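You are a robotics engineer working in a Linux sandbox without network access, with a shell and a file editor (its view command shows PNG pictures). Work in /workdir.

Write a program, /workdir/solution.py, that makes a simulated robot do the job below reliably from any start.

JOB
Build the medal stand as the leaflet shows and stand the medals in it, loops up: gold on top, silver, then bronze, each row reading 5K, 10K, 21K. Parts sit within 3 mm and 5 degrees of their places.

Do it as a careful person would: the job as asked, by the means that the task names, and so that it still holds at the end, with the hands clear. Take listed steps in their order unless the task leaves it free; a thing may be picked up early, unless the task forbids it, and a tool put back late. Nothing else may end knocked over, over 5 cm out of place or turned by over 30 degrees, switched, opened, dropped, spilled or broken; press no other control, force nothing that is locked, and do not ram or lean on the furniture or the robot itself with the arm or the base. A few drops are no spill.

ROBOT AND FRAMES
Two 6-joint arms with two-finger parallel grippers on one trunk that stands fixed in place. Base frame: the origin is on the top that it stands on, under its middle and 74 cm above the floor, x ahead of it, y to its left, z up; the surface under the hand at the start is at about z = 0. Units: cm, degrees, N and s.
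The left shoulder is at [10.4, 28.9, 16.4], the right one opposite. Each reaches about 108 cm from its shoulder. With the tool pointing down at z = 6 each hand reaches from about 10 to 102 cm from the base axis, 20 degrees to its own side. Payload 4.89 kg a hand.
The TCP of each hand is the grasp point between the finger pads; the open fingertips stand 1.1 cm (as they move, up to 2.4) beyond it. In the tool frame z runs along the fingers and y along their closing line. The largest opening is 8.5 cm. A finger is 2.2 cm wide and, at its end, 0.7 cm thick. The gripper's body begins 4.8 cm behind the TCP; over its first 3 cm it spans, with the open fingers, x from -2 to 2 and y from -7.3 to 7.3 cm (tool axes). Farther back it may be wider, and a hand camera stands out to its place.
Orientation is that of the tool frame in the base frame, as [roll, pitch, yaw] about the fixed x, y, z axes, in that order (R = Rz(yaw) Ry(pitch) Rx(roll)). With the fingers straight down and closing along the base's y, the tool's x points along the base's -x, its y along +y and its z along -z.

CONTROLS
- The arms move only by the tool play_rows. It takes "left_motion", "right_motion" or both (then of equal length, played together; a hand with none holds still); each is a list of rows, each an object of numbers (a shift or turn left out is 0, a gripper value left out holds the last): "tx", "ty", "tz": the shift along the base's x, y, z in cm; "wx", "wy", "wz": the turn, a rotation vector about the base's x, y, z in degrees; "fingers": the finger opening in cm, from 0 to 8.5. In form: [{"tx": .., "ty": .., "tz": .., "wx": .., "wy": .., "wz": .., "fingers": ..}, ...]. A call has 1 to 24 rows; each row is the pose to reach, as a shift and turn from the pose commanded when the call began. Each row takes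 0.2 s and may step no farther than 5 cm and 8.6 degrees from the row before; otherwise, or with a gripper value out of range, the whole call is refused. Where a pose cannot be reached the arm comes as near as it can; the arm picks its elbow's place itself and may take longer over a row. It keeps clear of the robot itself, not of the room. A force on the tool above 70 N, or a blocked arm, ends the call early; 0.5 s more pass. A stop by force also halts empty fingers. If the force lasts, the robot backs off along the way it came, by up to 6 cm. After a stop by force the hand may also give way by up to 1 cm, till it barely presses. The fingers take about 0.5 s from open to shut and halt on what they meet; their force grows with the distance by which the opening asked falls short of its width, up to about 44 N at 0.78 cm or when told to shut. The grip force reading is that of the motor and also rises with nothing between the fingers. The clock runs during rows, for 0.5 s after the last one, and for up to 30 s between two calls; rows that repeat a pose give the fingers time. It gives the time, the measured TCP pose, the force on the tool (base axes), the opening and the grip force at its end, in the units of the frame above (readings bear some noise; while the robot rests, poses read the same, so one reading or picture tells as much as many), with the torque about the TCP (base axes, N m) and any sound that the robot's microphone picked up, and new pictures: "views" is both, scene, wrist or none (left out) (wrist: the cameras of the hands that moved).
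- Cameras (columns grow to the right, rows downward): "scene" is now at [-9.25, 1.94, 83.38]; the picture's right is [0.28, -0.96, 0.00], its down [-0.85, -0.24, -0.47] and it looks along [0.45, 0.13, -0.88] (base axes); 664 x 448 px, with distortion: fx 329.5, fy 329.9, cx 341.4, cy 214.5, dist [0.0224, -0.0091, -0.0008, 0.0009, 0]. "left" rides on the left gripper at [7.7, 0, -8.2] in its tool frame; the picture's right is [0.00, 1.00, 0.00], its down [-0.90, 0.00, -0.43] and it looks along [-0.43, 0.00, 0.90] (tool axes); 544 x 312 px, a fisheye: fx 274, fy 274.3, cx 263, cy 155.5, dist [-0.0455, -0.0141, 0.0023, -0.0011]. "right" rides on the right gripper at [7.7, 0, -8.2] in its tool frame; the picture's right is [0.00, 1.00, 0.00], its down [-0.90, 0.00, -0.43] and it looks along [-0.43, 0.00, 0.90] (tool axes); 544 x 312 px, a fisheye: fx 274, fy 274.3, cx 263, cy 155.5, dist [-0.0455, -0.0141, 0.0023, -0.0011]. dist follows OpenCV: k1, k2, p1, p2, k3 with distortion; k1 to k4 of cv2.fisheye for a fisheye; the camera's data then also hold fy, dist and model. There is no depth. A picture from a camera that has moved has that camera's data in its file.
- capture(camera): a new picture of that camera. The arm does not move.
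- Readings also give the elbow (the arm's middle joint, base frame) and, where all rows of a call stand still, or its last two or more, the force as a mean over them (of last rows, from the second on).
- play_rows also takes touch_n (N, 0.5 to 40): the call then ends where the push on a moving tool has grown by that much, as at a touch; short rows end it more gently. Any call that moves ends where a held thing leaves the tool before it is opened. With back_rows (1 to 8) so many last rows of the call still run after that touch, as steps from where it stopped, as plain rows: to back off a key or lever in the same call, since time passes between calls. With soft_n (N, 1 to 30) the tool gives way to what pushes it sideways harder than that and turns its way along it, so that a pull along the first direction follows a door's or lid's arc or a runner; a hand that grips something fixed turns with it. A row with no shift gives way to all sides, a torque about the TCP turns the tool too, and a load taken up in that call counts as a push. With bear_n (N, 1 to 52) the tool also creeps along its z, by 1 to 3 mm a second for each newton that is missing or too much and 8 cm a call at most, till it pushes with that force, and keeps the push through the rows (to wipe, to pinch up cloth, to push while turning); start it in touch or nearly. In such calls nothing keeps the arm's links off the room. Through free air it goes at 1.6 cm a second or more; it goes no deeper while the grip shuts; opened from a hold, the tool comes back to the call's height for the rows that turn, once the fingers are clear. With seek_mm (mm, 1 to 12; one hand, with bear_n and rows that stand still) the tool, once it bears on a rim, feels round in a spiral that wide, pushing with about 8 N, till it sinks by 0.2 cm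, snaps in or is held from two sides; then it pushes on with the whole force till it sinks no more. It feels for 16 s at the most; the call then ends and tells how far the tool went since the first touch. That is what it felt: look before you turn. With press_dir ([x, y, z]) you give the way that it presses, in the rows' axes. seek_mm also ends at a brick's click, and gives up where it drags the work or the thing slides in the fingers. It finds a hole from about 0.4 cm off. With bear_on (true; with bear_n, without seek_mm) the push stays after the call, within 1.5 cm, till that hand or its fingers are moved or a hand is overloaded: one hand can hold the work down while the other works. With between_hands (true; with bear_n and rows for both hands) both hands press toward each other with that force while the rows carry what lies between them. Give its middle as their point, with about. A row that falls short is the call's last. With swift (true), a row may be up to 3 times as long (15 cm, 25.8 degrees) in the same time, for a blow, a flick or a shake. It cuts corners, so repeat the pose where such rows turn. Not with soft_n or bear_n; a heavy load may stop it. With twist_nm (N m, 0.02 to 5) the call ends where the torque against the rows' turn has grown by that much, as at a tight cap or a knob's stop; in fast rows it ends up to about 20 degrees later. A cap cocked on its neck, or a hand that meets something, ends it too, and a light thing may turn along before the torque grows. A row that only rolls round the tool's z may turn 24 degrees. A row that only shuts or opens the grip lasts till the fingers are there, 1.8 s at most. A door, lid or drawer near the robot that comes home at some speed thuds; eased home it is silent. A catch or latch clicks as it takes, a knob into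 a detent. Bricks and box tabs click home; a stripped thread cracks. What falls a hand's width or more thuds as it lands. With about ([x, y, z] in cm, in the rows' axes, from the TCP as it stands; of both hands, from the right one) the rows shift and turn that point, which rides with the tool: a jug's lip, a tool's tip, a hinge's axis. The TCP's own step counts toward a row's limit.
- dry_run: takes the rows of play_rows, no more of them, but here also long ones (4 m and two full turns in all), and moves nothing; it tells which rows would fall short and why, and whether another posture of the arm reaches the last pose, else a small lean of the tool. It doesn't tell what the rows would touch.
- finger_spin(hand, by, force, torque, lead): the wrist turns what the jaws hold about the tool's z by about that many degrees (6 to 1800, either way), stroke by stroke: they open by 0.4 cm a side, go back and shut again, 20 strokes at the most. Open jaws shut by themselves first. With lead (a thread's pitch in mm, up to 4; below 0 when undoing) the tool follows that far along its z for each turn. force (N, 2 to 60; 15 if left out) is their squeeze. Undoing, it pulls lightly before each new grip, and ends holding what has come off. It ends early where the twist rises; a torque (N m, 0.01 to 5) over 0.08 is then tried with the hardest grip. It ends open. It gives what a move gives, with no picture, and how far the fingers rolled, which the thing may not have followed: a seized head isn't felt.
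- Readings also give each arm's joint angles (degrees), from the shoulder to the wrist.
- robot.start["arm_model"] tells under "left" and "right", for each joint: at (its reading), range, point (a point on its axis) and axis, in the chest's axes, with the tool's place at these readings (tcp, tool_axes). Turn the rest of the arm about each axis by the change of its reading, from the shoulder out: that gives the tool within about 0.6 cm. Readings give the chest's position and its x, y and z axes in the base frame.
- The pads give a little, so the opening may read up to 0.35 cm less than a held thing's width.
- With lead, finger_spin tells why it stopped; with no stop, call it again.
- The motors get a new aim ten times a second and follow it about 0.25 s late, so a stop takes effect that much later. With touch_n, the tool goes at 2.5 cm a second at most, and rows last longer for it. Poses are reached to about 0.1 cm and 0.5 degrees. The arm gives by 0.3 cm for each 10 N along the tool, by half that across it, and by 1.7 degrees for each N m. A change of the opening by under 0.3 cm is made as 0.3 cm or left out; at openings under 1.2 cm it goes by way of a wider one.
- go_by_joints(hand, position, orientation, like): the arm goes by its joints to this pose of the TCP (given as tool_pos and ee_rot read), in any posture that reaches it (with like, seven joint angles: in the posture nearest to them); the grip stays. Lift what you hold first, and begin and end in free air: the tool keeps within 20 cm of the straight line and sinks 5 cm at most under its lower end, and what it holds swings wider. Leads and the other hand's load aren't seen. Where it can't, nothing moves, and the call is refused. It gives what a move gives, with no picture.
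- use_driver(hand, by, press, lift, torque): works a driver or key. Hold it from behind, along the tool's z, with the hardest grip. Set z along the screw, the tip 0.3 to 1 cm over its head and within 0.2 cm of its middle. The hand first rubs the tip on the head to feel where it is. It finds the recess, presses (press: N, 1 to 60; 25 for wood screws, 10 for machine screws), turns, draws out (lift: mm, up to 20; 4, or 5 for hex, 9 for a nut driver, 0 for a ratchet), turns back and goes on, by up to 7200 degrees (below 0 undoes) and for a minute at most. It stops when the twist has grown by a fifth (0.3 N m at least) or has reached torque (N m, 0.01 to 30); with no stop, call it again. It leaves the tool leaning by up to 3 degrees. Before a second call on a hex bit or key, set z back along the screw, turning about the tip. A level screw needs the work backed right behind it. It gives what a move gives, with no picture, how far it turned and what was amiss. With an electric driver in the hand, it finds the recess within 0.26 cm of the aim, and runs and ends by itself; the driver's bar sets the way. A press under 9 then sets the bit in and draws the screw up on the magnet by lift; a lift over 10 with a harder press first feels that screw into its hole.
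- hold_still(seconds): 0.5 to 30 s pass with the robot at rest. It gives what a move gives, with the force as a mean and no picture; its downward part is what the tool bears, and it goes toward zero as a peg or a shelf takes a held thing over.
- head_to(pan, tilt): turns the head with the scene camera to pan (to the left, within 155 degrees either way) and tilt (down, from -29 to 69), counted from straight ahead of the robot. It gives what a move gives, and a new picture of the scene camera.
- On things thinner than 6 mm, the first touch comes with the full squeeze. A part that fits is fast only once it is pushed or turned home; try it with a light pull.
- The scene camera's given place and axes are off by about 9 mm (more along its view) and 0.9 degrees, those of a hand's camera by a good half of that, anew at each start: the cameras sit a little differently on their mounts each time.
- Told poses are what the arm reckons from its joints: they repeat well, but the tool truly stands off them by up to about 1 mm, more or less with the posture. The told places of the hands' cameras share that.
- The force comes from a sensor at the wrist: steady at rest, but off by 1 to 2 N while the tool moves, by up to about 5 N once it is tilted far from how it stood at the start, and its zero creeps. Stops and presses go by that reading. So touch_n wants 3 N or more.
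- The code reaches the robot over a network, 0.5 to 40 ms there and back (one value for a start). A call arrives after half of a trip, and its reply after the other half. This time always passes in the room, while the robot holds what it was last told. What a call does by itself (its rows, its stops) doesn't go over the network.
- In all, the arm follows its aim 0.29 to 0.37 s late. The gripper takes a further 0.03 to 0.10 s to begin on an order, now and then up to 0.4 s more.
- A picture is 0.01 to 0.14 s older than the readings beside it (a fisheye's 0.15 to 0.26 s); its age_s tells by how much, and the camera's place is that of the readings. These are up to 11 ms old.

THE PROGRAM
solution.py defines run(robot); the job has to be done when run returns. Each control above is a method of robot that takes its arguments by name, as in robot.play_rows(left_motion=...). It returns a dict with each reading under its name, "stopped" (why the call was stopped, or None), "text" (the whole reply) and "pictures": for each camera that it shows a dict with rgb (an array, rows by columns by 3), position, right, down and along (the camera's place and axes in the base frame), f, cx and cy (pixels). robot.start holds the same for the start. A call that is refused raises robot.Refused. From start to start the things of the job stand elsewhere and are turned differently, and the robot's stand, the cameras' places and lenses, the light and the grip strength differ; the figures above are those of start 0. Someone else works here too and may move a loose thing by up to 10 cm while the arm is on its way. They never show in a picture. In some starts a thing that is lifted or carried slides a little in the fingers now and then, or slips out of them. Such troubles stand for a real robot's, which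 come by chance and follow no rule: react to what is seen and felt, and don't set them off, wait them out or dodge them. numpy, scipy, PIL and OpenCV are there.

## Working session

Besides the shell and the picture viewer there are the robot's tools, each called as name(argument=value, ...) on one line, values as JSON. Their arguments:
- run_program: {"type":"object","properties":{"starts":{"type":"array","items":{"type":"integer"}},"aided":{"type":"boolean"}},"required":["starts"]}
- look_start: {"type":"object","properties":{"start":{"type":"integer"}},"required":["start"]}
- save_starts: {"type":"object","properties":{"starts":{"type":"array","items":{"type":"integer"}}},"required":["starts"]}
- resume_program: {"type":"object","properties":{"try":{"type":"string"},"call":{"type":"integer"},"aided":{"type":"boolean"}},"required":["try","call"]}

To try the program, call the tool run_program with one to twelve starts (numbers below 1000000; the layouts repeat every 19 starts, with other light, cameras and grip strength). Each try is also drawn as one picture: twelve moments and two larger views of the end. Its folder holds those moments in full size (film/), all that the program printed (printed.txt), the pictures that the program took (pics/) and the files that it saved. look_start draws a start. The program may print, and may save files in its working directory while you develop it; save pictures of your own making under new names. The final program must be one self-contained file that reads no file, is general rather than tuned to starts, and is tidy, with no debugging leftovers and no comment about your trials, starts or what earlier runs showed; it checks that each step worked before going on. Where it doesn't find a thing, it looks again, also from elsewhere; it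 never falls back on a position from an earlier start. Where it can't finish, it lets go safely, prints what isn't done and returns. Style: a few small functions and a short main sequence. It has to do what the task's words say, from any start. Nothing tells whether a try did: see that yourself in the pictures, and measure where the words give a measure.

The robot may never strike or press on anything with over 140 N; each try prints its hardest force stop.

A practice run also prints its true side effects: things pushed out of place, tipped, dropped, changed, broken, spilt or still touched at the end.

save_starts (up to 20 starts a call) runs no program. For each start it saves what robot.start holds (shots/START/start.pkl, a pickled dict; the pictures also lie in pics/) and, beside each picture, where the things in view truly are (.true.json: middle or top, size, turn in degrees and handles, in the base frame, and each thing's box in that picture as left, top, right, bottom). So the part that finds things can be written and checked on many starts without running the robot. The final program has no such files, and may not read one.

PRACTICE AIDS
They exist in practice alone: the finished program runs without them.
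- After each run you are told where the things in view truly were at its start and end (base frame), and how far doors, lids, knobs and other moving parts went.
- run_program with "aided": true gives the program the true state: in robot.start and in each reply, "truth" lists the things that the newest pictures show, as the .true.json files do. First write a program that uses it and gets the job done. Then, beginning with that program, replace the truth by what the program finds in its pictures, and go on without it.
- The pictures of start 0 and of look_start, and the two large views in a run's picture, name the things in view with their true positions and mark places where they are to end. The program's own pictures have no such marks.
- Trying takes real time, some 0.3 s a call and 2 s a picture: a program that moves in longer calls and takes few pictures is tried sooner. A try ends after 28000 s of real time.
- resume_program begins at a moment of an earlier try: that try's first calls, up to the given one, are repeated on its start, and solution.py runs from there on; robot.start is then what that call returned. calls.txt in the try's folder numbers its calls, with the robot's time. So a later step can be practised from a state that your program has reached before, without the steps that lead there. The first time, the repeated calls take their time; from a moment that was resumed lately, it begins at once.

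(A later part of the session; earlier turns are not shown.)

```bash
cd /workdir && wc -l src/*.py && cat src/1_shapes.py src/2_arm.py
```

```text
  224 src/1_shapes.py
  132 src/2_arm.py
  173 src/3_sight.py
  153 src/4_cell.py
  230 src/5_find.py
  119 src/6_fallen.py
  315 src/7_handle.py
  169 src/8_job.py
 1515 total
"""Builds the medal stand as its leaflet shows and stands the medals in it.

Things are found by colour in the hand cameras' pictures and measured by fitting their edges.
Units are cm and degrees; poses are 4 x 4 matrices in the base frame.
"""
import collections
import contextlib
import functools
import itertools

import cv2
import numpy as np
from numpy.linalg import inv, norm
from scipy.ndimage import map_coordinates
from scipy.optimize import linear_sum_assignment
from scipy.spatial.transform import Rotation

X, Y, Z = np.eye(3)
RANDOM = np.random.default_rng(0)


class Trouble(Exception):
    """A step did not work."""


class Astray(Trouble):
    """Something is not where it was thought to be."""


class Slipped(Trouble):
    """A part has left the fingers."""


# ---------------------------------------------------------------- poses

def pose(shift=(0, 0, 0), turn=(0, 0, 0)):
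    """The pose with this shift and this rotation vector."""
    T = np.eye(4)
    T[:3, :3], T[:3, 3] = cv2.Rodrigues(np.radians(np.asarray(turn, float)))[0], shift
    return T


def flat(x, y, z=0.0, yaw=0.0):
    return pose((x, y, z), yaw * Z)


def raised(T, height):
    return pose(height * Z) @ T


def apply(T, points):
    return np.asarray(points) @ T[:3, :3].T + T[:3, 3]


def turn_of(T):
    return Rotation.from_matrix(T[:3, :3]).as_rotvec(degrees=True)


def yaw_of(T):
    return np.degrees(np.arctan2(T[1, 0], T[0, 0]))


def line(A, B, step=3.5, angle=7.5):
    """Evenly spaced poses from A (left out) to B."""
    shift, turn = B[:3, 3] - A[:3, 3], turn_of(inv(A) @ B)
    count = max(1, int(np.ceil(max(norm(shift) / step, norm(turn) / angle))))
    return [pose(shift * t) @ A @ pose(turn=turn * t) for t in np.arange(1, count + 1) / count]


DOWN = pose(turn=180 * Y)


# ---------------------------------------------------------------- the kit

def edge_points(a, b, face, other_face, spacing, is_slot=False):
    """Points along an edge: place, direction, both faces' normals (as long as the face is wide), slot flag."""
    count = max(1, int(norm(b - a) / spacing))
    return [[*(a + (b - a) * (i + 0.5) / count), *((b - a) / norm(b - a)), *face, *other_face, is_slot] for i in range(count)]


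class Shape:
    """An outline in x and z (anticlockwise) drawn out along y, with slots (x, y, length, width, z) in its top.

    Boxes (x0, x1, z1) from the foot up stand for its bulk. Patches (colour, x, y, length, width, z, weight) tell how it
    looks from above. Holds (x, z, angle) are fingertip places on its faces, pinches (x, z, angle, width) on its rim.
    """

    def __init__(self, outline, thickness, boxes=None, slots=(), patches=(), colour=None, holds=(), pinches=()):
        corners = np.array([(x, 0, z) for x, z in outline], float)
        self.corners, self.thickness, self.patches, self.colour = corners, thickness, patches, colour
        self.holds, self.pinches = holds, pinches
        self.length, self.height = np.ptp(corners[:, 0]), corners[:, 2].max()
        boxes = boxes or [(corners[:, 0].min(), corners[:, 0].max(), self.height)]
        self.boxes = [(flat((x0 + x1) / 2, 0, z1 / 2), np.array([x1 - x0, thickness, z1]) / 2) for x0, x1, z1 in boxes]
        edges, half, spacing = [], Y * thickness / 2, min(0.5, thickness / 2)
        for before, a, b in zip(np.roll(corners, 1, 0), corners, np.roll(corners, -1, 0)):
            wall, last_wall = np.cross(Y, b - a), np.cross(Y, a - before)
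            for s in (-1, 1):
                edges += edge_points(a + s * half, b + s * half, 2 * s * Y, wall / norm(wall) * thickness, spacing)
            if np.cross(wall, last_wall)[1] > 0.45 * norm(wall) * norm(last_wall):
                edges += edge_points(a - half, a + half, wall, last_wall, spacing)
        for (x, y, length, width, z), s in itertools.product(slots, (-1, 1)):
            middle, along, across = np.array([x, y, z]), X * length / 2, Y * width / 2
            edges += edge_points(middle + s * across - along, middle + s * across + along, Z, -0.01 * s * Y, 0.5, True)
            edges += edge_points(middle + s * along - across, middle + s * along + across, Z, -0.01 * s * X, 0.25, True)
        self.edges = np.array(edges)


def oblong(length, height):
    return [(-length / 2, 0), (length / 2, 0), (length / 2, height), (-length / 2, height)]


def skyline(steps):
    """The outline and the boxes of a row of blocks (x0, x1, height), given from right to left."""
    top = [corner for x0, x1, z in steps for corner in ((x1, z), (x0, z))]
    return dict(outline=[(steps[-1][0], 0), (steps[0][1], 0)] + top, boxes=steps)


def framed(colour, length, width, z, x=0, y=0):
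    """Patches for an oblong of a colour that has other colours round it."""
    return [(colour, x, y, length, width, z, 1), (colour, x, y, length + 3, width + 3, z, -0.9)]


def arc(x, z, radius, angles):
    return [(x + radius * np.cos(a), z + radius * np.sin(a)) for a in np.radians(angles)]


def medal(right_half, top, pinches):
    """A medal from the right half of its outline, bottom to top, with its loop."""
    right_half = list(right_half) + [(1, top), (1, top + 0.7)]
    right_half = [p for p, q in zip(right_half, [(0, -1)] + right_half) if norm(np.subtract(p, q)) > 0.05]
    holds = [(0, top - 1.9, 0)] + [(*arc(0, top / 2, 1.3, [90 - angle])[0], angle) for angle in (0, -70, 70, -125, 125, 180)]
    return Shape(right_half + [(-x, z) for x, z in right_half[::-1]], 0.4, holds=holds,
                 pinches=[(0, top / 2, angle, width) for angle, width in pinches] + [(0, top / 2 + 0.35, 90, top + 0.7)])


BASE = Shape(oblong(29, 2), 20, slots=[(-11, 1.5, 1.35, 15.15, 2), (11, 1.5, 1.35, 15.15, 2), (0, -8.5, 11.15, 0.55, 2)],
             patches=framed('walnut', 29, 20, 2))
SIDE = Shape(thickness=1.2, colour='teak', holds=[(2.5, 5.2, 0), (4, 6.5, 0), (5, 2.5, 90), (0, 2.5, 180)],
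             pinches=[(0, 3.2, 90, 6.4), (-5, 1.7, 90, 3.4)], **skyline([
    block for x, z in ((5, 10.1), (0, 7.1), (-5, 4.1))
    for block in ((x + 1.375, x + 2.5, z), (x - 1.375, x + 1.375, z - 0.7), (x - 2.5, x - 1.375, z))]))
RAIL = Shape([(-13, 0), (-11.675, 0), (-11.675, 0.7), (-10.325, 0.7), (-10.325, 0), (10.325, 0), (10.325, 0.7),
              (11.675, 0.7), (11.675, 0), (13, 0), (13, 2.8), (-13, 2.8)], 2.6,
             slots=[(x, 0, 4.85, 0.55, 2.8) for x in (-6.4, 0, 6.4)], patches=framed('oak', 26, 2.6, 2.8), colour='oak',
             holds=[(x, z, angle) for z, angle in ((1, 0), (1.8, 180)) for x in (0, -3.2, 3.2)],
             pinches=[(x, 1.4, 90, 2.8) for x in (-3.2, 3.2, -7, 7)])
PLATE = Shape(oblong(11, 3.4), 0.4, colour='green', holds=[(x, 1.7, angle) for angle in (0, 180) for x in (0, -2.5, 2.5)],
              pinches=[(x, 1.7, 90, 3.4) for x in (-2.5, 2.5, -4, 4, 0)])
MEDALS = {'5K': medal(arc(0, 2.5, 2.5, np.linspace(-84, 66.4, 13)), 4.98, [(angle, 5) for angle in range(-30, 31, 15)]),
          '10K': medal([(1.4, 0), (2.8, 2.425), (1.4, 4.85)], 4.85, [(-30, 4.85), (30, 4.85), (0, 5.6)]),
          '21K': medal(arc(1.5, 0.8, 0.8, [-90, -68, -45, -22, 0]) + arc(1.5, 3.8, 0.8, [0, 22, 45, 68, 90]), 4.6, [(0, 4.6)])}
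SIDE_RACK = Shape(oblong(17, 2), 9.8, slots=[(0, y, 15.2, 1.4, 2) for y in (-2.5, 2.5)],
                  patches=framed('grey', 17, 9.8, 2) + [patch for x, y in itertools.product((0, 2.5, 5), (-2.5, 2.5))
                                                        for patch in framed('teak', 15 - 2 * x, 1.2, 4.2 + 1.2 * x, x, y)])
ROWS, COLUMNS = (-2.5, 2.5, 7.5), (-6.4, 0, 6.4)
MEDAL_RACK = Shape(thickness=20, **skyline([
    (8.7, 10, 0.6), (6.3, 8.7, 2.13), (3.7, 6.3, 0.6), (1.3, 3.7, 2.13), (-1.3, 1.3, 0.6), (-3.7, -1.3, 2.13),
    (-6.3, -3.7, 0.6), (-8.7, -6.3, 1.8), (-10, -8.7, 0.6)]),
    slots=[(-7.5, 0, 0.6, 11.2, 1.8)] + [(x, y, 0.6, 4.85, 2.13) for x in ROWS for y in COLUMNS],
    patches=framed('grey', 20, 20, 2))
LEAFLET = Shape(thickness=42, **skyline([(x, x + 2 if x < 12 else 20, min(26.5, (x + 2) * 1.88)) for x in range(12, -1, -2)]),
                patches=[('print', 0.47 * up, y, 2.4, width, 0.88 * up, weight) for y, up, width, weight in (
                    (13.5, 22, 8, 1), (5.5, 22, 2, -0.5), (21, 22, 2, -0.5), (-13.7, 22, 8, 0.3), (0, 4.6, 8, 1),
                    (-13.7, 4.6, 11, 1), (-6.5, 4.6, 1.5, -1), (7, 4.6, 3, -1), (-21.5, 4.6, 2, -1))])


class Thing:
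    """A shape somewhere: on the table, on a holder (a thing or an arm) with which it moves, or fallen anyhow."""

    def __init__(self, name, shape, place, holder=None):
        self.name, self.shape, self.place, self.holder, self.fallen = name, shape, place, holder, False
        self.home = holder and Seat(holder, place, holder.shape.height - place[2, 3])

    @property
    def T(self):
        return self.holder.T @ self.place if self.holder else self.place

    def put(self, T, holder):
        self.place, self.holder = inv(holder.T) @ T if holder else T, holder

    def lose(self):
        self.place, self.holder, self.fallen = self.T, None, True

    @property
    def root(self):
        return self.holder.root if isinstance(self.holder, Thing) else self

    @property
    def middle(self):
        return apply(self.T, self.shape.height / 2 * Z)

    def rests_on(self, other):
        return self is other or self.holder is other or isinstance(self.holder, Thing) and self.holder.rests_on(other)

    def boxes(self, margin=0.0):
        T = self.T
        return [(T @ middle, half + margin) for middle, half in self.shape.boxes]


class Seat:
    """A place for a part on a holder (or on the table), how deep it goes in there, and the ways round that will do."""

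    def __init__(self, holder, place, depth=0.0, yaws=(0, 180)):
        self.holder, self.place, self.depth, self.yaws = holder, place, depth, yaws

    def at(self, yaw):
        return (self.holder.T if self.holder else np.eye(4)) @ self.place @ flat(0, 0, 0, yaw)


UNSEEN = flat(0, 0, -100)


class Kit:
    """The things of the job, with the parts in their racks; where they are on the table has yet to be seen."""

    def __init__(self):
        self.base = Thing('base', BASE, UNSEEN)
        self.rails = [Thing('rail', RAIL, UNSEEN) for _ in range(3)]
        self.side_rack, self.medal_rack = Thing('side rack', SIDE_RACK, UNSEEN), Thing('medal rack', MEDAL_RACK, UNSEEN)
        self.sides = [Thing('side', SIDE, flat(0, y, 1), self.side_rack) for y in (2.5, -2.5)]
        self.plate = Thing('title plate', PLATE, flat(-7.5, 0, 0.6, -90), self.medal_rack)
        self.medals = [Thing('medal', MEDALS['5K'], flat(x, y, 0.6, -90), self.medal_rack) for x in ROWS for y in COLUMNS]
        self.all = [self.base, self.side_rack, self.medal_rack, self.plate, *self.rails, *self.sides, *self.medals]


# ---------------------------------------------------------------- the arms

UPPER_ARM, FOREARM, SIDEWAYS, WRIST, TOOL = 42.5, 39.2, 13.4, 10.0, 24.2
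JOINT_LOW, JOINT_HIGH = np.array([-165, -85, 14, -80, -70, -171]), np.array([165, 100, 157, 80, 70, 171])
CAMERA = pose((7.7, 0, -8.2), -25.5 * Y) @ flat(0, 0, 0, 90)
PARKED = np.array([0, -26, 73, 0, 0, 0])
HAND_BALLS = np.array([(0, s * y, z, r) for s in (-1, 1) for y, z, r in ((3.3, -2.7, 0.8), (4.6, -4.6, 0.8), (5.7, -6.4, 0.9),
                                                                        (1.6, -5, 2))]
                      + [(0, 0, -8.7, 3.8), (0, 0, -13, 3.8), (0, 0, -18, 4), (0, 0, -28, 4.2), (5, 0, -10, 1.5), (8.2, 0, -9, 2.5)])
MAST_BALLS = np.array([(0, 0, 2, 5)] + [(x, 0, 10, 3) for x in (-6, -2, 1, 4)]
                      + [(-1 - z / 9, 0, 11 + z, 2.6) for z in range(3, 66, 4)] + [(-9, 0, 83, 9)])
NOTHING = np.zeros((0, 4))


def balls_along(a, b, radius, count):
    return np.c_[np.linspace(a, b, count), np.full(count, radius)]


def moved_balls(T, balls):
    return np.c_[apply(T, balls[:, :3]), balls[:, 3]]


def ball_gap(these, those):
    return (norm(these[:, None, :3] - those[None, :, :3], axis=2) - these[:, 3:] - those[:, 3]).min()


def box_gap(balls, boxes):
    """The least distance between any of the balls and any of the boxes."""
    if not boxes:
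        return np.inf
    T, half = map(np.array, zip(*boxes))
    local = (balls[None, :, :3] - T[:, None, :3, 3]) @ T[:, :3, :3]
    return (norm(np.maximum(np.abs(local) - half[:, None], 0), axis=2) - balls[:, 3]).min()


def fingertips(opening):
    """How far the fingertips stand beyond the TCP."""
    return 1.1 + np.sqrt(5.75 ** 2 - (opening / 2 - 0.57) ** 2) - 4.4


def finger_balls(opening):
    """Balls, in the tool's frame, that fill the fingers at this opening."""
    spots = [(x, 0.35, 0.35) for x in (-0.75, 0, 0.75)] + [(x, back, 0.6) for x in (-0.5, 0.5) for back in (1.3, 2.2, 3.1)]
    return np.array([(x, s * (opening / 2 + r), fingertips(opening) - back, r) for x, back, r in spots + [(0, 4.8, 1.5)] for s in (-1, 1)])


class Arm:
    """One arm: its readings, its kinematics and its moves."""

    def __init__(self, robot, name):
        self.robot, self.name, self.inward = robot, name, 1 if name == 'right' else -1
        self.foot = np.add(robot.start['arm_model'][name]['point'][0], robot.start['chest position'])
        self.mount, self.gripped, self.parked = np.eye(4), 0, NOTHING
        self.read(robot.start)

    def read(self, reply):
        self.T = pose(reply[self.name + '_tool_pos'])
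        self.T[:3, :3] = Rotation.from_euler('xyz', reply[self.name + '_ee_rot'], degrees=True).as_matrix()
        self.width = reply[self.name + '_width']

    def joints(self, T):
        """Heading, lean, elbow and the three wrist angles for a tool pose; not a number where there are none."""
        reach = T[:3, 3] - TOOL * T[:3, 2] - self.foot
        with np.errstate(invalid='ignore'):
            heading = np.arctan2(reach[1], reach[0]) - self.inward * np.arcsin(SIDEWAYS / norm(reach[:2]))
            out, left = np.array([np.cos(heading), np.sin(heading), 0]), np.array([-np.sin(heading), np.cos(heading), 0])
            link = np.cross(T[:3, 2], left)
            link /= norm(link)
            r, h = (reach - WRIST * link) @ out, reach[2] - WRIST * link[2]
            elbow = np.arccos((r * r + h * h - UPPER_ARM ** 2 - FOREARM ** 2) / (2 * UPPER_ARM * FOREARM))
        lean = np.arctan2(r, h) - np.arctan2(FOREARM * np.sin(elbow), UPPER_ARM + FOREARM * np.cos(elbow))
        return np.degrees([heading, lean, elbow, np.arctan2(link[2], link @ out), np.arcsin(T[:3, 2] @ left),
                           np.arctan2(-T[:3, 1] @ link, -T[:3, 0] @ link)])

    def body(self, q):
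        """The tool pose at these joint angles, and balls that fill the trunk end, the forearm and the hand."""
        swing = flat(*self.foot, q[0])
        inward = self.inward * swing[:3, 1]
        shoulder, bulge = self.foot + 13.8 * inward, self.foot + 13.3 * inward - 1.5 * Z
        elbow = shoulder + UPPER_ARM * (swing @ pose(turn=q[1] * Y))[:3, 2]
        wrist = elbow - 13.1 * inward + FOREARM * (swing @ pose(turn=(q[1] + q[2]) * Y))[:3, 2]
        link = swing @ pose(turn=-q[3] * Y)
        T = link @ pose(turn=q[4] * X) @ pose(turn=q[5] * Z) @ DOWN
        knuckle = wrist + 12.7 * inward + WRIST * link[:3, 0]
        T[:3, 3] = knuckle + TOOL * T[:3, 2]
        near = np.r_[balls_along(self.foot - 13 * Z, self.foot, 6.5, 4), balls_along(self.foot, self.foot + 15.8 * inward, 6, 5),
                     balls_along(bulge - swing[:3, 0], bulge + swing[:3, 0], 7.4, 2),
                     balls_along(shoulder, elbow, 5.2, 11), balls_along(elbow, elbow - 13.1 * inward, 6, 3)]
        fore = np.r_[balls_along(elbow - 13.1 * inward, wrist, 4.2, 9), balls_along(wrist, wrist + 12.7 * inward, 4.2, 3)]
        return T, near, fore, np.r_[balls_along(knuckle - 15 * link[:3, 0], knuckle, 4.2, 4), moved_balls(T, HAND_BALLS)]

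    def balls(self):
        return np.vstack(self.body(self.joints(self.T))[1:])

    def finger_boxes(self):
        """Boxes round the pads and their links, as they stand now."""
        tip, y = fingertips(self.width), self.width / 2
        parts = ((1.1, y + 0.6, 0.6, tip - 1.9, 1.9), (1.5, y + 1.7, 1.7, tip - 5, 1.4), (2, 0, 7.3, tip - 9, 3))
        return [(self.T @ flat(0, s * middle, z), np.array([half_x, half_y, half_z]) + 0.08)
                for half_x, middle, half_y, z, half_z in parts for s in (-1, 1)]

    def rows(self, poses):
        """The poses as shifts and turns from where the tool is."""
        rows, last = [], np.zeros(3)
        for T in poses:
            turn = turn_of(T @ inv(self.T))
            last = min(turn, turn * (1 - 360 / max(norm(turn), 1e-9)), key=lambda w: norm(w - last))
            rows.append(dict(zip(('tx', 'ty', 'tz', 'wx', 'wy', 'wz'), map(float, [*(T[:3, 3] - self.T[:3, 3]), *last]))))
        return rows

    def can_play(self, poses):
        return 'short' not in self.robot.dry_run(**{self.name + '_motion': self.rows(poses)})['text']

    def play(self, poses, fingers=None, **options):
        """Moves through closely spaced poses; tells why it stopped early, if it did."""
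        while poses:
            poses = line(self.T, poses[0], 4.8, 8.3) + poses[1:]
            rows, poses = self.rows(poses[:20]), poses[20:]
            if fingers is not None:
                rows = [dict(row, fingers=fingers) for row in rows]
            reply = self.robot.play_rows(**{self.name + '_motion': rows}, **options)
            self.read(reply)
            if self.width < self.gripped - 0.3 or self.gripped and 'left the tool' in (reply['stopped'] or ''):
                raise Slipped('it slipped out of the fingers')
            if reply['stopped']:
                return reply['stopped']

    def move(self, T, fingers=None, step=3.5, rest=2, **options):
        """Moves straight to a pose and rests there for some rows."""
        return self.play(line(self.T, T, step) + [T] * rest, fingers, **options)
```

```bash
cd /workdir && cat src/3_sight.py src/4_cell.py
```

```text
# ---------------------------------------------------------------- seeing

GRID = 0.6
TABLE = np.stack(np.meshgrid(np.arange(-8, 80, GRID), np.arange(-75, 90, GRID), indexing='ij'), -1)


def flat_grid(z):
    return np.c_[TABLE.reshape(-1, 2), np.full(TABLE[..., 0].size, z)]


def behind_boxes(points, eye, boxes):
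    """Which points are hidden from the eye by any of the boxes."""
    hidden = np.zeros(len(points), bool)
    for T, half in boxes:
        start, ray = (points - T[:3, 3]) @ T[:3, :3], (eye - points) @ T[:3, :3] + 1e-9
        a, b = (-half - start) / ray, (half - start) / ray
        enter, leave = np.minimum(a, b).max(1), np.maximum(a, b).min(1)
        hidden |= (leave > np.maximum(enter, 0)) & (enter < 1)
    return hidden


def behind_balls(points, eye, balls):
    ray, offset = points - eye, balls[:, :3] - eye
    far = norm(ray, axis=1, keepdims=True)
    along = np.clip(ray / far @ offset.T, 0, far)
    return ((offset ** 2).sum(1) - along ** 2 < balls[:, 3] ** 2).any(1)


class Shot:
    """A picture of a hand camera, and what of the robot may stand in its way."""

    def __init__(self, picture, arm, other_arm):
        self.lens, self.arm, self.tool, self.width = picture, arm, arm.T, arm.width
        self.image = cv2.GaussianBlur(picture['rgb'].astype(np.float32), (0, 0), 0.6)
        told = pose(picture['position'])
        told[:3, :3] = Rotation.from_matrix(np.array([picture[k] for k in ('right', 'down', 'along')]).T).as_matrix()
        self.on_tool = inv(arm.T) @ told
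        self.fingers = arm.finger_boxes() + other_arm.finger_boxes()
        self.robot = np.r_[arm.body(arm.joints(arm.T))[1], other_arm.balls(), MAST_BALLS]

    @property
    def T(self):
        return self.tool @ self.arm.mount @ self.on_tool

    def bent(self, angle):
        return angle * np.polyval([*self.lens['dist'][3::-1], 1], angle ** 2)

    def project(self, points):
        local = apply(inv(self.T), points)
        radius = norm(local[:, :2], axis=1) + 1e-9
        bent = self.bent(np.minimum(np.arctan2(radius, local[:, 2]), 1.3)) / radius
        return local[:, :2] * bent[:, None] * (self.lens['f'], self.lens['fy']) + (self.lens['cx'], self.lens['cy'])

    def sees(self, points, boxes=()):
        """Which points lie in the picture with neither the robot nor a box in front."""
        pixel, eye = self.project(points), self.T[:3, 3]
        seen = ((pixel > 6) & (pixel < np.array(self.image.shape[1::-1]) - 7)).all(1)
        seen &= norm(pixel - (self.lens['cx'], self.lens['cy']), axis=1) < 0.9 * self.lens['f']
        seen[seen] = ~behind_balls(points[seen], eye, self.robot)
        seen[seen] = ~behind_boxes(points[seen], eye, self.fingers + list(boxes))
        return seen

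    def colours(self, points):
        pixel = self.project(points).T[::-1]
        return np.transpose([map_coordinates(self.image[..., i], pixel, order=1, mode='nearest') for i in range(3)]) + 1

    def white(self):
        table = flat_grid(0)[::17]
        table = self.colours(table[self.sees(table) & (norm(table[:, :2] - (35, 0), axis=1) < 65)])
        return np.median(table[table.sum(1) >= np.median(table.sum(1))], 0) if len(table) else 150

    def tints(self, points):
        """Brightness, red over green and green over blue at these points, as logarithms and against the table's."""
        r, g, b = np.log(self.colours(points) / self.white).T
        return np.c_[(r + g + b) / 3, r - g, g - b]

    def ink(self):
        """A picture of the thin dark lines alone."""
        brush = cv2.getStructuringElement(cv2.MORPH_ELLIPSE, (9, 9))
        return np.minimum(cv2.morphologyEx(np.log(self.image.sum(2) + 30), cv2.MORPH_BLACKHAT, brush), 0.6)

    def toward(self, pixel):
        """The camera's pose, turned to look along the ray of a pixel."""
        offset, angles = np.subtract(pixel, (self.lens['cx'], self.lens['cy'])) / self.lens['f'], np.linspace(0, 1.3, 50)
        angle = np.interp(norm(offset), self.bent(angles), angles)
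        return self.T @ pose(turn=np.cross(Z, [*offset, 0]) * np.degrees(angle) / (norm(offset) + 1e-9))

    def edges_of(self, thing, things):
        """Which edge points of a thing should show clearly."""
        edges = placed_edges(thing, slice(None))
        ray = self.T[:3, 3] - edges[:, :3]
        far = norm(ray, axis=1)
        steep = norm(np.cross(ray, edges[:, 3:6]), axis=1) / far
        narrow, wide = np.sort([(ray * edges[:, i:i + 3]).sum(1) for i in (6, 9)], 0) * self.lens['f'] / (far ** 2 * steep + 1e-6)
        clear = (wide > 2.5) & ((narrow < 0.6) | (narrow > 2.5)) & (steep > 0.4) & (edges[:, 2] > 0.15)
        boxes = [box for other in things if other is not thing for box in other.boxes(0.15)]
        if len(thing.shape.boxes) > 1:
            boxes += thing.boxes(-0.02)
        clear[clear] = self.sees(edges[clear, :3], boxes)
        return clear

    def find_edges(self, edges, reach):
        """For each edge point: how many pixels off the picture's edge lies, its contrast, and pixels per cm of shift."""
        points = edges[:, :3]
        pixel = self.project(points)
        slopes = np.stack([self.project(points + 0.01 * axis) - pixel for axis in (X, Y, Z)], 2) / 0.01
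        along = np.einsum('nij,nj->ni', slopes, edges[:, 3:6])
        along /= norm(along, axis=1, keepdims=True)
        across = along[:, ::-1] * (1, -1)
        slope = np.einsum('ni,nij->nj', across, slopes)
        offsets = np.arange(-reach - 1, reach + 1.1, 0.25)
        grid = pixel[:, None] + offsets[:, None] * across[:, None]
        profile = sum(cv2.remap(self.image, np.float32(grid + s * along[:, None]), None, cv2.INTER_CUBIC,
                                borderMode=cv2.BORDER_REPLICATE) for s in (-1, 0, 1)) / 3
        change = (profile[:, 4:] - profile[:, :-4]) / (profile.mean((1, 2), keepdims=True) + 20)
        contrast, offsets = norm(change, axis=2), offsets[3:-3]
        left, middle, right = contrast[:, :-2], contrast[:, 1:-1], contrast[:, 2:]
        brighter_inside = change.sum(2)[:, 1:-1] * ((slope * edges[:, 9:12]).sum(1) * edges[:, 12])[:, None] > 0
        score = np.where((middle >= left) & (middle > right) & ~brighter_inside, middle * np.exp(-(offsets / reach) ** 2), 0)
        best = np.arange(len(points)), score.argmax(1)
        fine = 0.125 * (left - right)[best] / np.minimum((left - 2 * middle + right)[best], -1e-6)
        return offsets[best[1]] + np.clip(fine, -0.2, 0.2), middle[best] * (score[best] > 0), slope


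def twist_slopes(T, points, slope):
    """How far the points move across their edges, in pixels, per cm and per degree that the frame T moves."""
    return np.c_[slope @ T[:3, :3], np.radians(np.cross(points - T[:3, 3], slope) @ T[:3, :3])]


ON_TABLE = (3, 3, 0.04, 0.08, 0.08, 8)
FIXED, MOUNT = (1e-4,) * 6, (0.6, 0.003, 0.6, 0.6, 0.6, 0.6)
FAINT = 0.04


def placed_edges(thing, chosen):
    T, own = thing.T, thing.shape.edges[chosen]
    return np.c_[apply(T, own[:, :3]), (own[:, 3:12].reshape(-1, 3) @ T[:3, :3].T).reshape(-1, 9), own[:, 12]]


def fit(thing, shots, things, leeway=ON_TABLE, reach=6, mount_leeway=FIXED):
    """Moves a thing, with what rests on it, till its edges lie on those in the shots.

    The leeways say how far it, and the camera on its mount, may be off in their own axes. Returns the share of
    edge points that match, along the thing or across it, whichever is less.
    """
    group = [t for t in things if t.rests_on(thing)]
    stiffness, total = 1 / np.r_[leeway, mount_leeway] ** 2, np.zeros(12)
    for turn, window in enumerate([reach, reach] + [r for r in (10, 7, 5, 3) if r < reach] + [2, 2]):
        if turn % 2 == 0 and window > 2 or turn == 0:
            chosen = [[shot.edges_of(t, things) for t in group] for shot in shots]
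        found = []
        for shot, picks in zip(shots, chosen):
            edges = np.vstack([placed_edges(t, pick) for t, pick in zip(group, picks)])
            if len(edges):
                offset, contrast, slope = shot.find_edges(edges, window)
                found.append(np.c_[twist_slopes(thing.T, edges[:, :3], slope), -twist_slopes(shot.tool, edges[:, :3], slope),
                                   offset, contrast, np.abs(edges[:, 3:6] @ thing.T[:3, 0])])
        if not found:
            return 0.0
        found = np.vstack(found)
        slopes, (offset, contrast, lengthwise), step = found[:, :12], found[:, 12:].T, np.zeros(12)
        for _ in range(6):
            weight = (contrast > FAINT) * np.minimum(contrast / 0.2, 1) / (1 + ((offset - slopes @ step) / (window / 4)) ** 2)
            step = np.linalg.solve(slopes.T * weight @ slopes + np.diag(stiffness), slopes.T * weight @ offset - stiffness * total)
        total += step
        thing.place = thing.place @ pose(step[:3], step[3:6])
        shots[0].arm.mount = pose(step[6:9], step[9:]) @ shots[0].arm.mount
    match = (contrast > FAINT) & (np.abs(offset - slopes @ step) < 1)
    return min(match[part].sum() / (part.sum() + 2) for part in (lengthwise > 0.7, lengthwise <= 0.7))


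# ---------------------------------------------------------------- getting about

SLIDE = 1.5
DETOURS = [(height, None) for height in (0, 22, 28, 36, 46, 57)] + list(itertools.product((28, 57), (50, 20, -10, -40)))


def outline_balls(shape, T):
    """Balls along the rim of a shape at a pose."""
    radius = max(shape.thickness * 0.7, 0.8)
    return moved_balls(T, np.vstack([balls_along(a, b, radius, 1 + int(norm(b - a) / 1.5))
                                     for a, b in zip(shape.corners, np.roll(shape.corners, 1, 0))]))


def thinned(poses, count):
    return [poses[i] for i in np.unique(np.linspace(0, len(poses) - 1, count).round().astype(int))]


def sweep(a, b):
    """Closely spaced joint angles from a to b."""
    change = np.abs(b - a)
    return np.linspace(a, b, 2 + int(max(change[0] + change[3:].sum(), 2 * change[:3].max()) / 7))


def best_first(options):
    return [option[1:] for option in sorted(options, key=lambda option: -option[0])]


def around(point, distance, height, bearings):
    return [point + (distance * np.cos(a), distance * np.sin(a), height) for a in np.radians(bearings)]


class Cell:
    """Both arms, and what is known of the things on the table."""

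    def __init__(self, robot):
        self.robot, self.things, self.walls = robot, [], np.array([78.0, 69.0])
        self.arms, self.active, self.failures = (Arm(robot, 'left'), Arm(robot, 'right')), None, collections.Counter()

    def other(self, arm):
        return self.arms[arm is self.arms[0]]

    def held(self, arm):
        return next((t for t in self.things if t.holder is arm), None)

    def doubt(self, part, arm):
        """A random mark against a way by an arm that has failed with this part, so that another is tried."""
        return min(self.failures[part, arm], 2) * RANDOM.random()

    def shoot(self, arm):
        return Shot(self.robot.capture(camera=arm.name)['pictures'][arm.name], arm, self.other(arm))

    def boxes(self, *but):
        """The boxes of all things but these and what rests on them."""
        return [box for t in self.things if not any(t.rests_on(other) for other in but if other) for box in t.boxes()]

    def load(self, part, grip):
        """Balls, in the tool's frame, for a part in a grip and for what rests on it, and for where it may slide to."""
        balls = np.vstack([outline_balls(t.shape, inv(part.T @ grip) @ t.T) for t in self.things if t.rests_on(part)])
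        return np.r_[balls, balls + (0, 0, SLIDE, 0)]

    def clearance(self, arm, joints, load=NOTHING, partner=None, part=None, low=False):
        """The least room that the arm and its load have at any of these joint angles; the partner is parked unless given.

        A load that is low, at its seat, may be near the other things.
        """
        joints = np.reshape(joints, (-1, 6))
        if not ((joints >= JOINT_LOW) & (joints <= JOINT_HIGH)).all():
            return -np.inf
        partner = np.r_[self.other(arm).parked if partner is None else partner, MAST_BALLS]
        room, links, hands, loads = np.inf, [], [], []
        for q in joints:
            T, near, fore, hand = arm.body(q)
            links, hands, loads = links + [near[4:], fore], hands + [hand], loads + [moved_balls(T, load)]
            room = min(room, ball_gap(np.r_[hand, loads[-1]], near) - 1 + 0.7 * low)
        balls, boxes = np.vstack(links + hands + ([] if low else loads)), self.boxes(part, arm)
        return min(room, ball_gap(np.vstack([balls] + loads), partner) - 1, box_gap(balls, boxes) + 1, box_gap(np.vstack(links), boxes),
                   (balls[:, 2] - balls[:, 3]).min(), (self.walls - balls[:, :2] - balls[:, 3:]).min())

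    def route(self, arm, start, goal, load=NOTHING, partner=None, part=None):
        """Poses from start to goal: straight up, over by the joints and down till just above the parts; and the rest."""
        load, best = np.r_[load, finger_balls(arm.width)], (0.3, None, None)
        parts = [t for t in self.things if t.shape.holds and not isinstance(t.root.holder, Arm) and not t.rests_on(part)]
        tallest = max([0] + [apply(t.T, t.shape.corners)[:, 2].max() for t in parts])
        least = [max(0, tallest + 1.5 - (moved_balls(T, load)[:, 2] - load[:, 3]).min()) for T in (start, goal)]
        for height, heading in DETOURS:
            top, over = (raised(T, max(up, height - T[2, 3])) for T, up in zip((start, goal), least))
            upright = [arm.joints(T) for T in line(start, top, 4) + line(goal, over, 4)]
            a, b = arm.joints(top), arm.joints(over)
            room = self.clearance(arm, upright, load, partner, part, low=True) + 0.3
            if room > 0.3:
                via = [] if heading is None else [PARKED + (arm.inward * heading, 0, 0, 0, 0, (a[5] + b[5]) / 2)]
                joints = np.vstack([sweep(p, q)[1:] for p, q in zip([a] + via, via + [b])])
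                room = min(room + 1, self.clearance(arm, joints, load, partner, part))
                best = max(best, (room - height / 60, top, joints), key=lambda found: found[0])
            if room > 2.5 or height == 57 and best[1] is not None:
                break
        if best[1] is None:
            return None
        poses = [start]
        for T in [best[1]] + [arm.body(q)[0] for q in best[2]] + [raised(goal, least[1])]:
            poses += line(poses[-1], T, 4.5, 8)
        return poses[1:], line(poses[-1], goal, 1.5) if least[1] else []

    def go(self, arm, goal, fingers=None):
        """Takes the tool to a pose by a clear way, if there is one; down among the parts it goes by feel."""
        part, start = self.held(arm), arm.T
        route = self.route(arm, start, goal, self.load(part, inv(part.place)) if part else NOTHING, self.other(arm).balls())
        if not route or not arm.can_play(thinned(route[0] + route[1], 24)):
            return False
        free, low = route
        if arm.play(free + [goal] * 2 * (not low), fingers) or low and arm.play(low + [goal] * 2, touch_n=8):
            reached = np.argmin([norm(T - arm.T) for T in free])
            arm.move(([start] + free)[max(reached - 1, 0)], step=1.5)
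            raise Astray('something is in the way')
        return True

    def park(self, arm):
        """Folds the arm upright, turned inward as far as it can go."""
        for heading in (90, 60, 30, 0, -30, -60):
            goal = arm.body(PARKED + (arm.inward * heading, 0, 0, 0, 0, 0))[0]
            if norm(goal - arm.T) < 1 or self.go(arm, goal):
                arm.parked = arm.balls()
                return

    def use(self, arm):
        """Gets the other arm out of this one's way."""
        if arm is not self.active:
            self.park(self.other(arm))
            self.active = arm

    def view(self, target, eyes):
        """A picture of a point from one of these places, or None. While a hand holds a part, it takes it, and stays upright."""
        busy, options = [arm for arm in self.arms if self.held(arm)], []
        leans = [0 * X] if busy else [0 * X, 20 * X, -20 * X, 20 * Y, -20 * Y]
        for arm, eye, yaw, lean in itertools.product(busy or self.arms, eyes, range(0, 360, 15), leans):
            T = flat(*eye, yaw) @ pose(turn=lean) @ DOWN @ pose(-CAMERA[:3, 3])
            x, y, z = apply(inv(T @ CAMERA), target)
            across, down, joints = np.degrees(np.arctan2(x, z)), np.degrees(np.arctan2(y, z)), arm.joints(T)
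            if abs(across) < 33 and -22 < down < 3 and self.clearance(arm, joints, finger_balls(arm.width)) > 2:
                travel = np.abs(joints - arm.joints(arm.T)).max() if arm is self.active else 400
                options.append((abs(down + 10) + 0.3 * abs(across) + 0.2 * norm(lean) + 0.2 * travel, arm, T))
        for _, arm, T in sorted(options, key=lambda option: option[0])[:8]:
            self.use(arm)
            if self.go(arm, T, None if busy else 1.2):
                return self.shoot(arm)

    def views(self, target, distance, height, bearings):
        """Pictures of a point from about these bearings, as far as they can be had."""
        shots = (self.view(target, around(target, distance, height, bearing + np.array([0, -18, 18]))
                           + around(target, distance, height + 6, [bearing])) for bearing in bearings)
        return [shot for shot in shots if shot]
```

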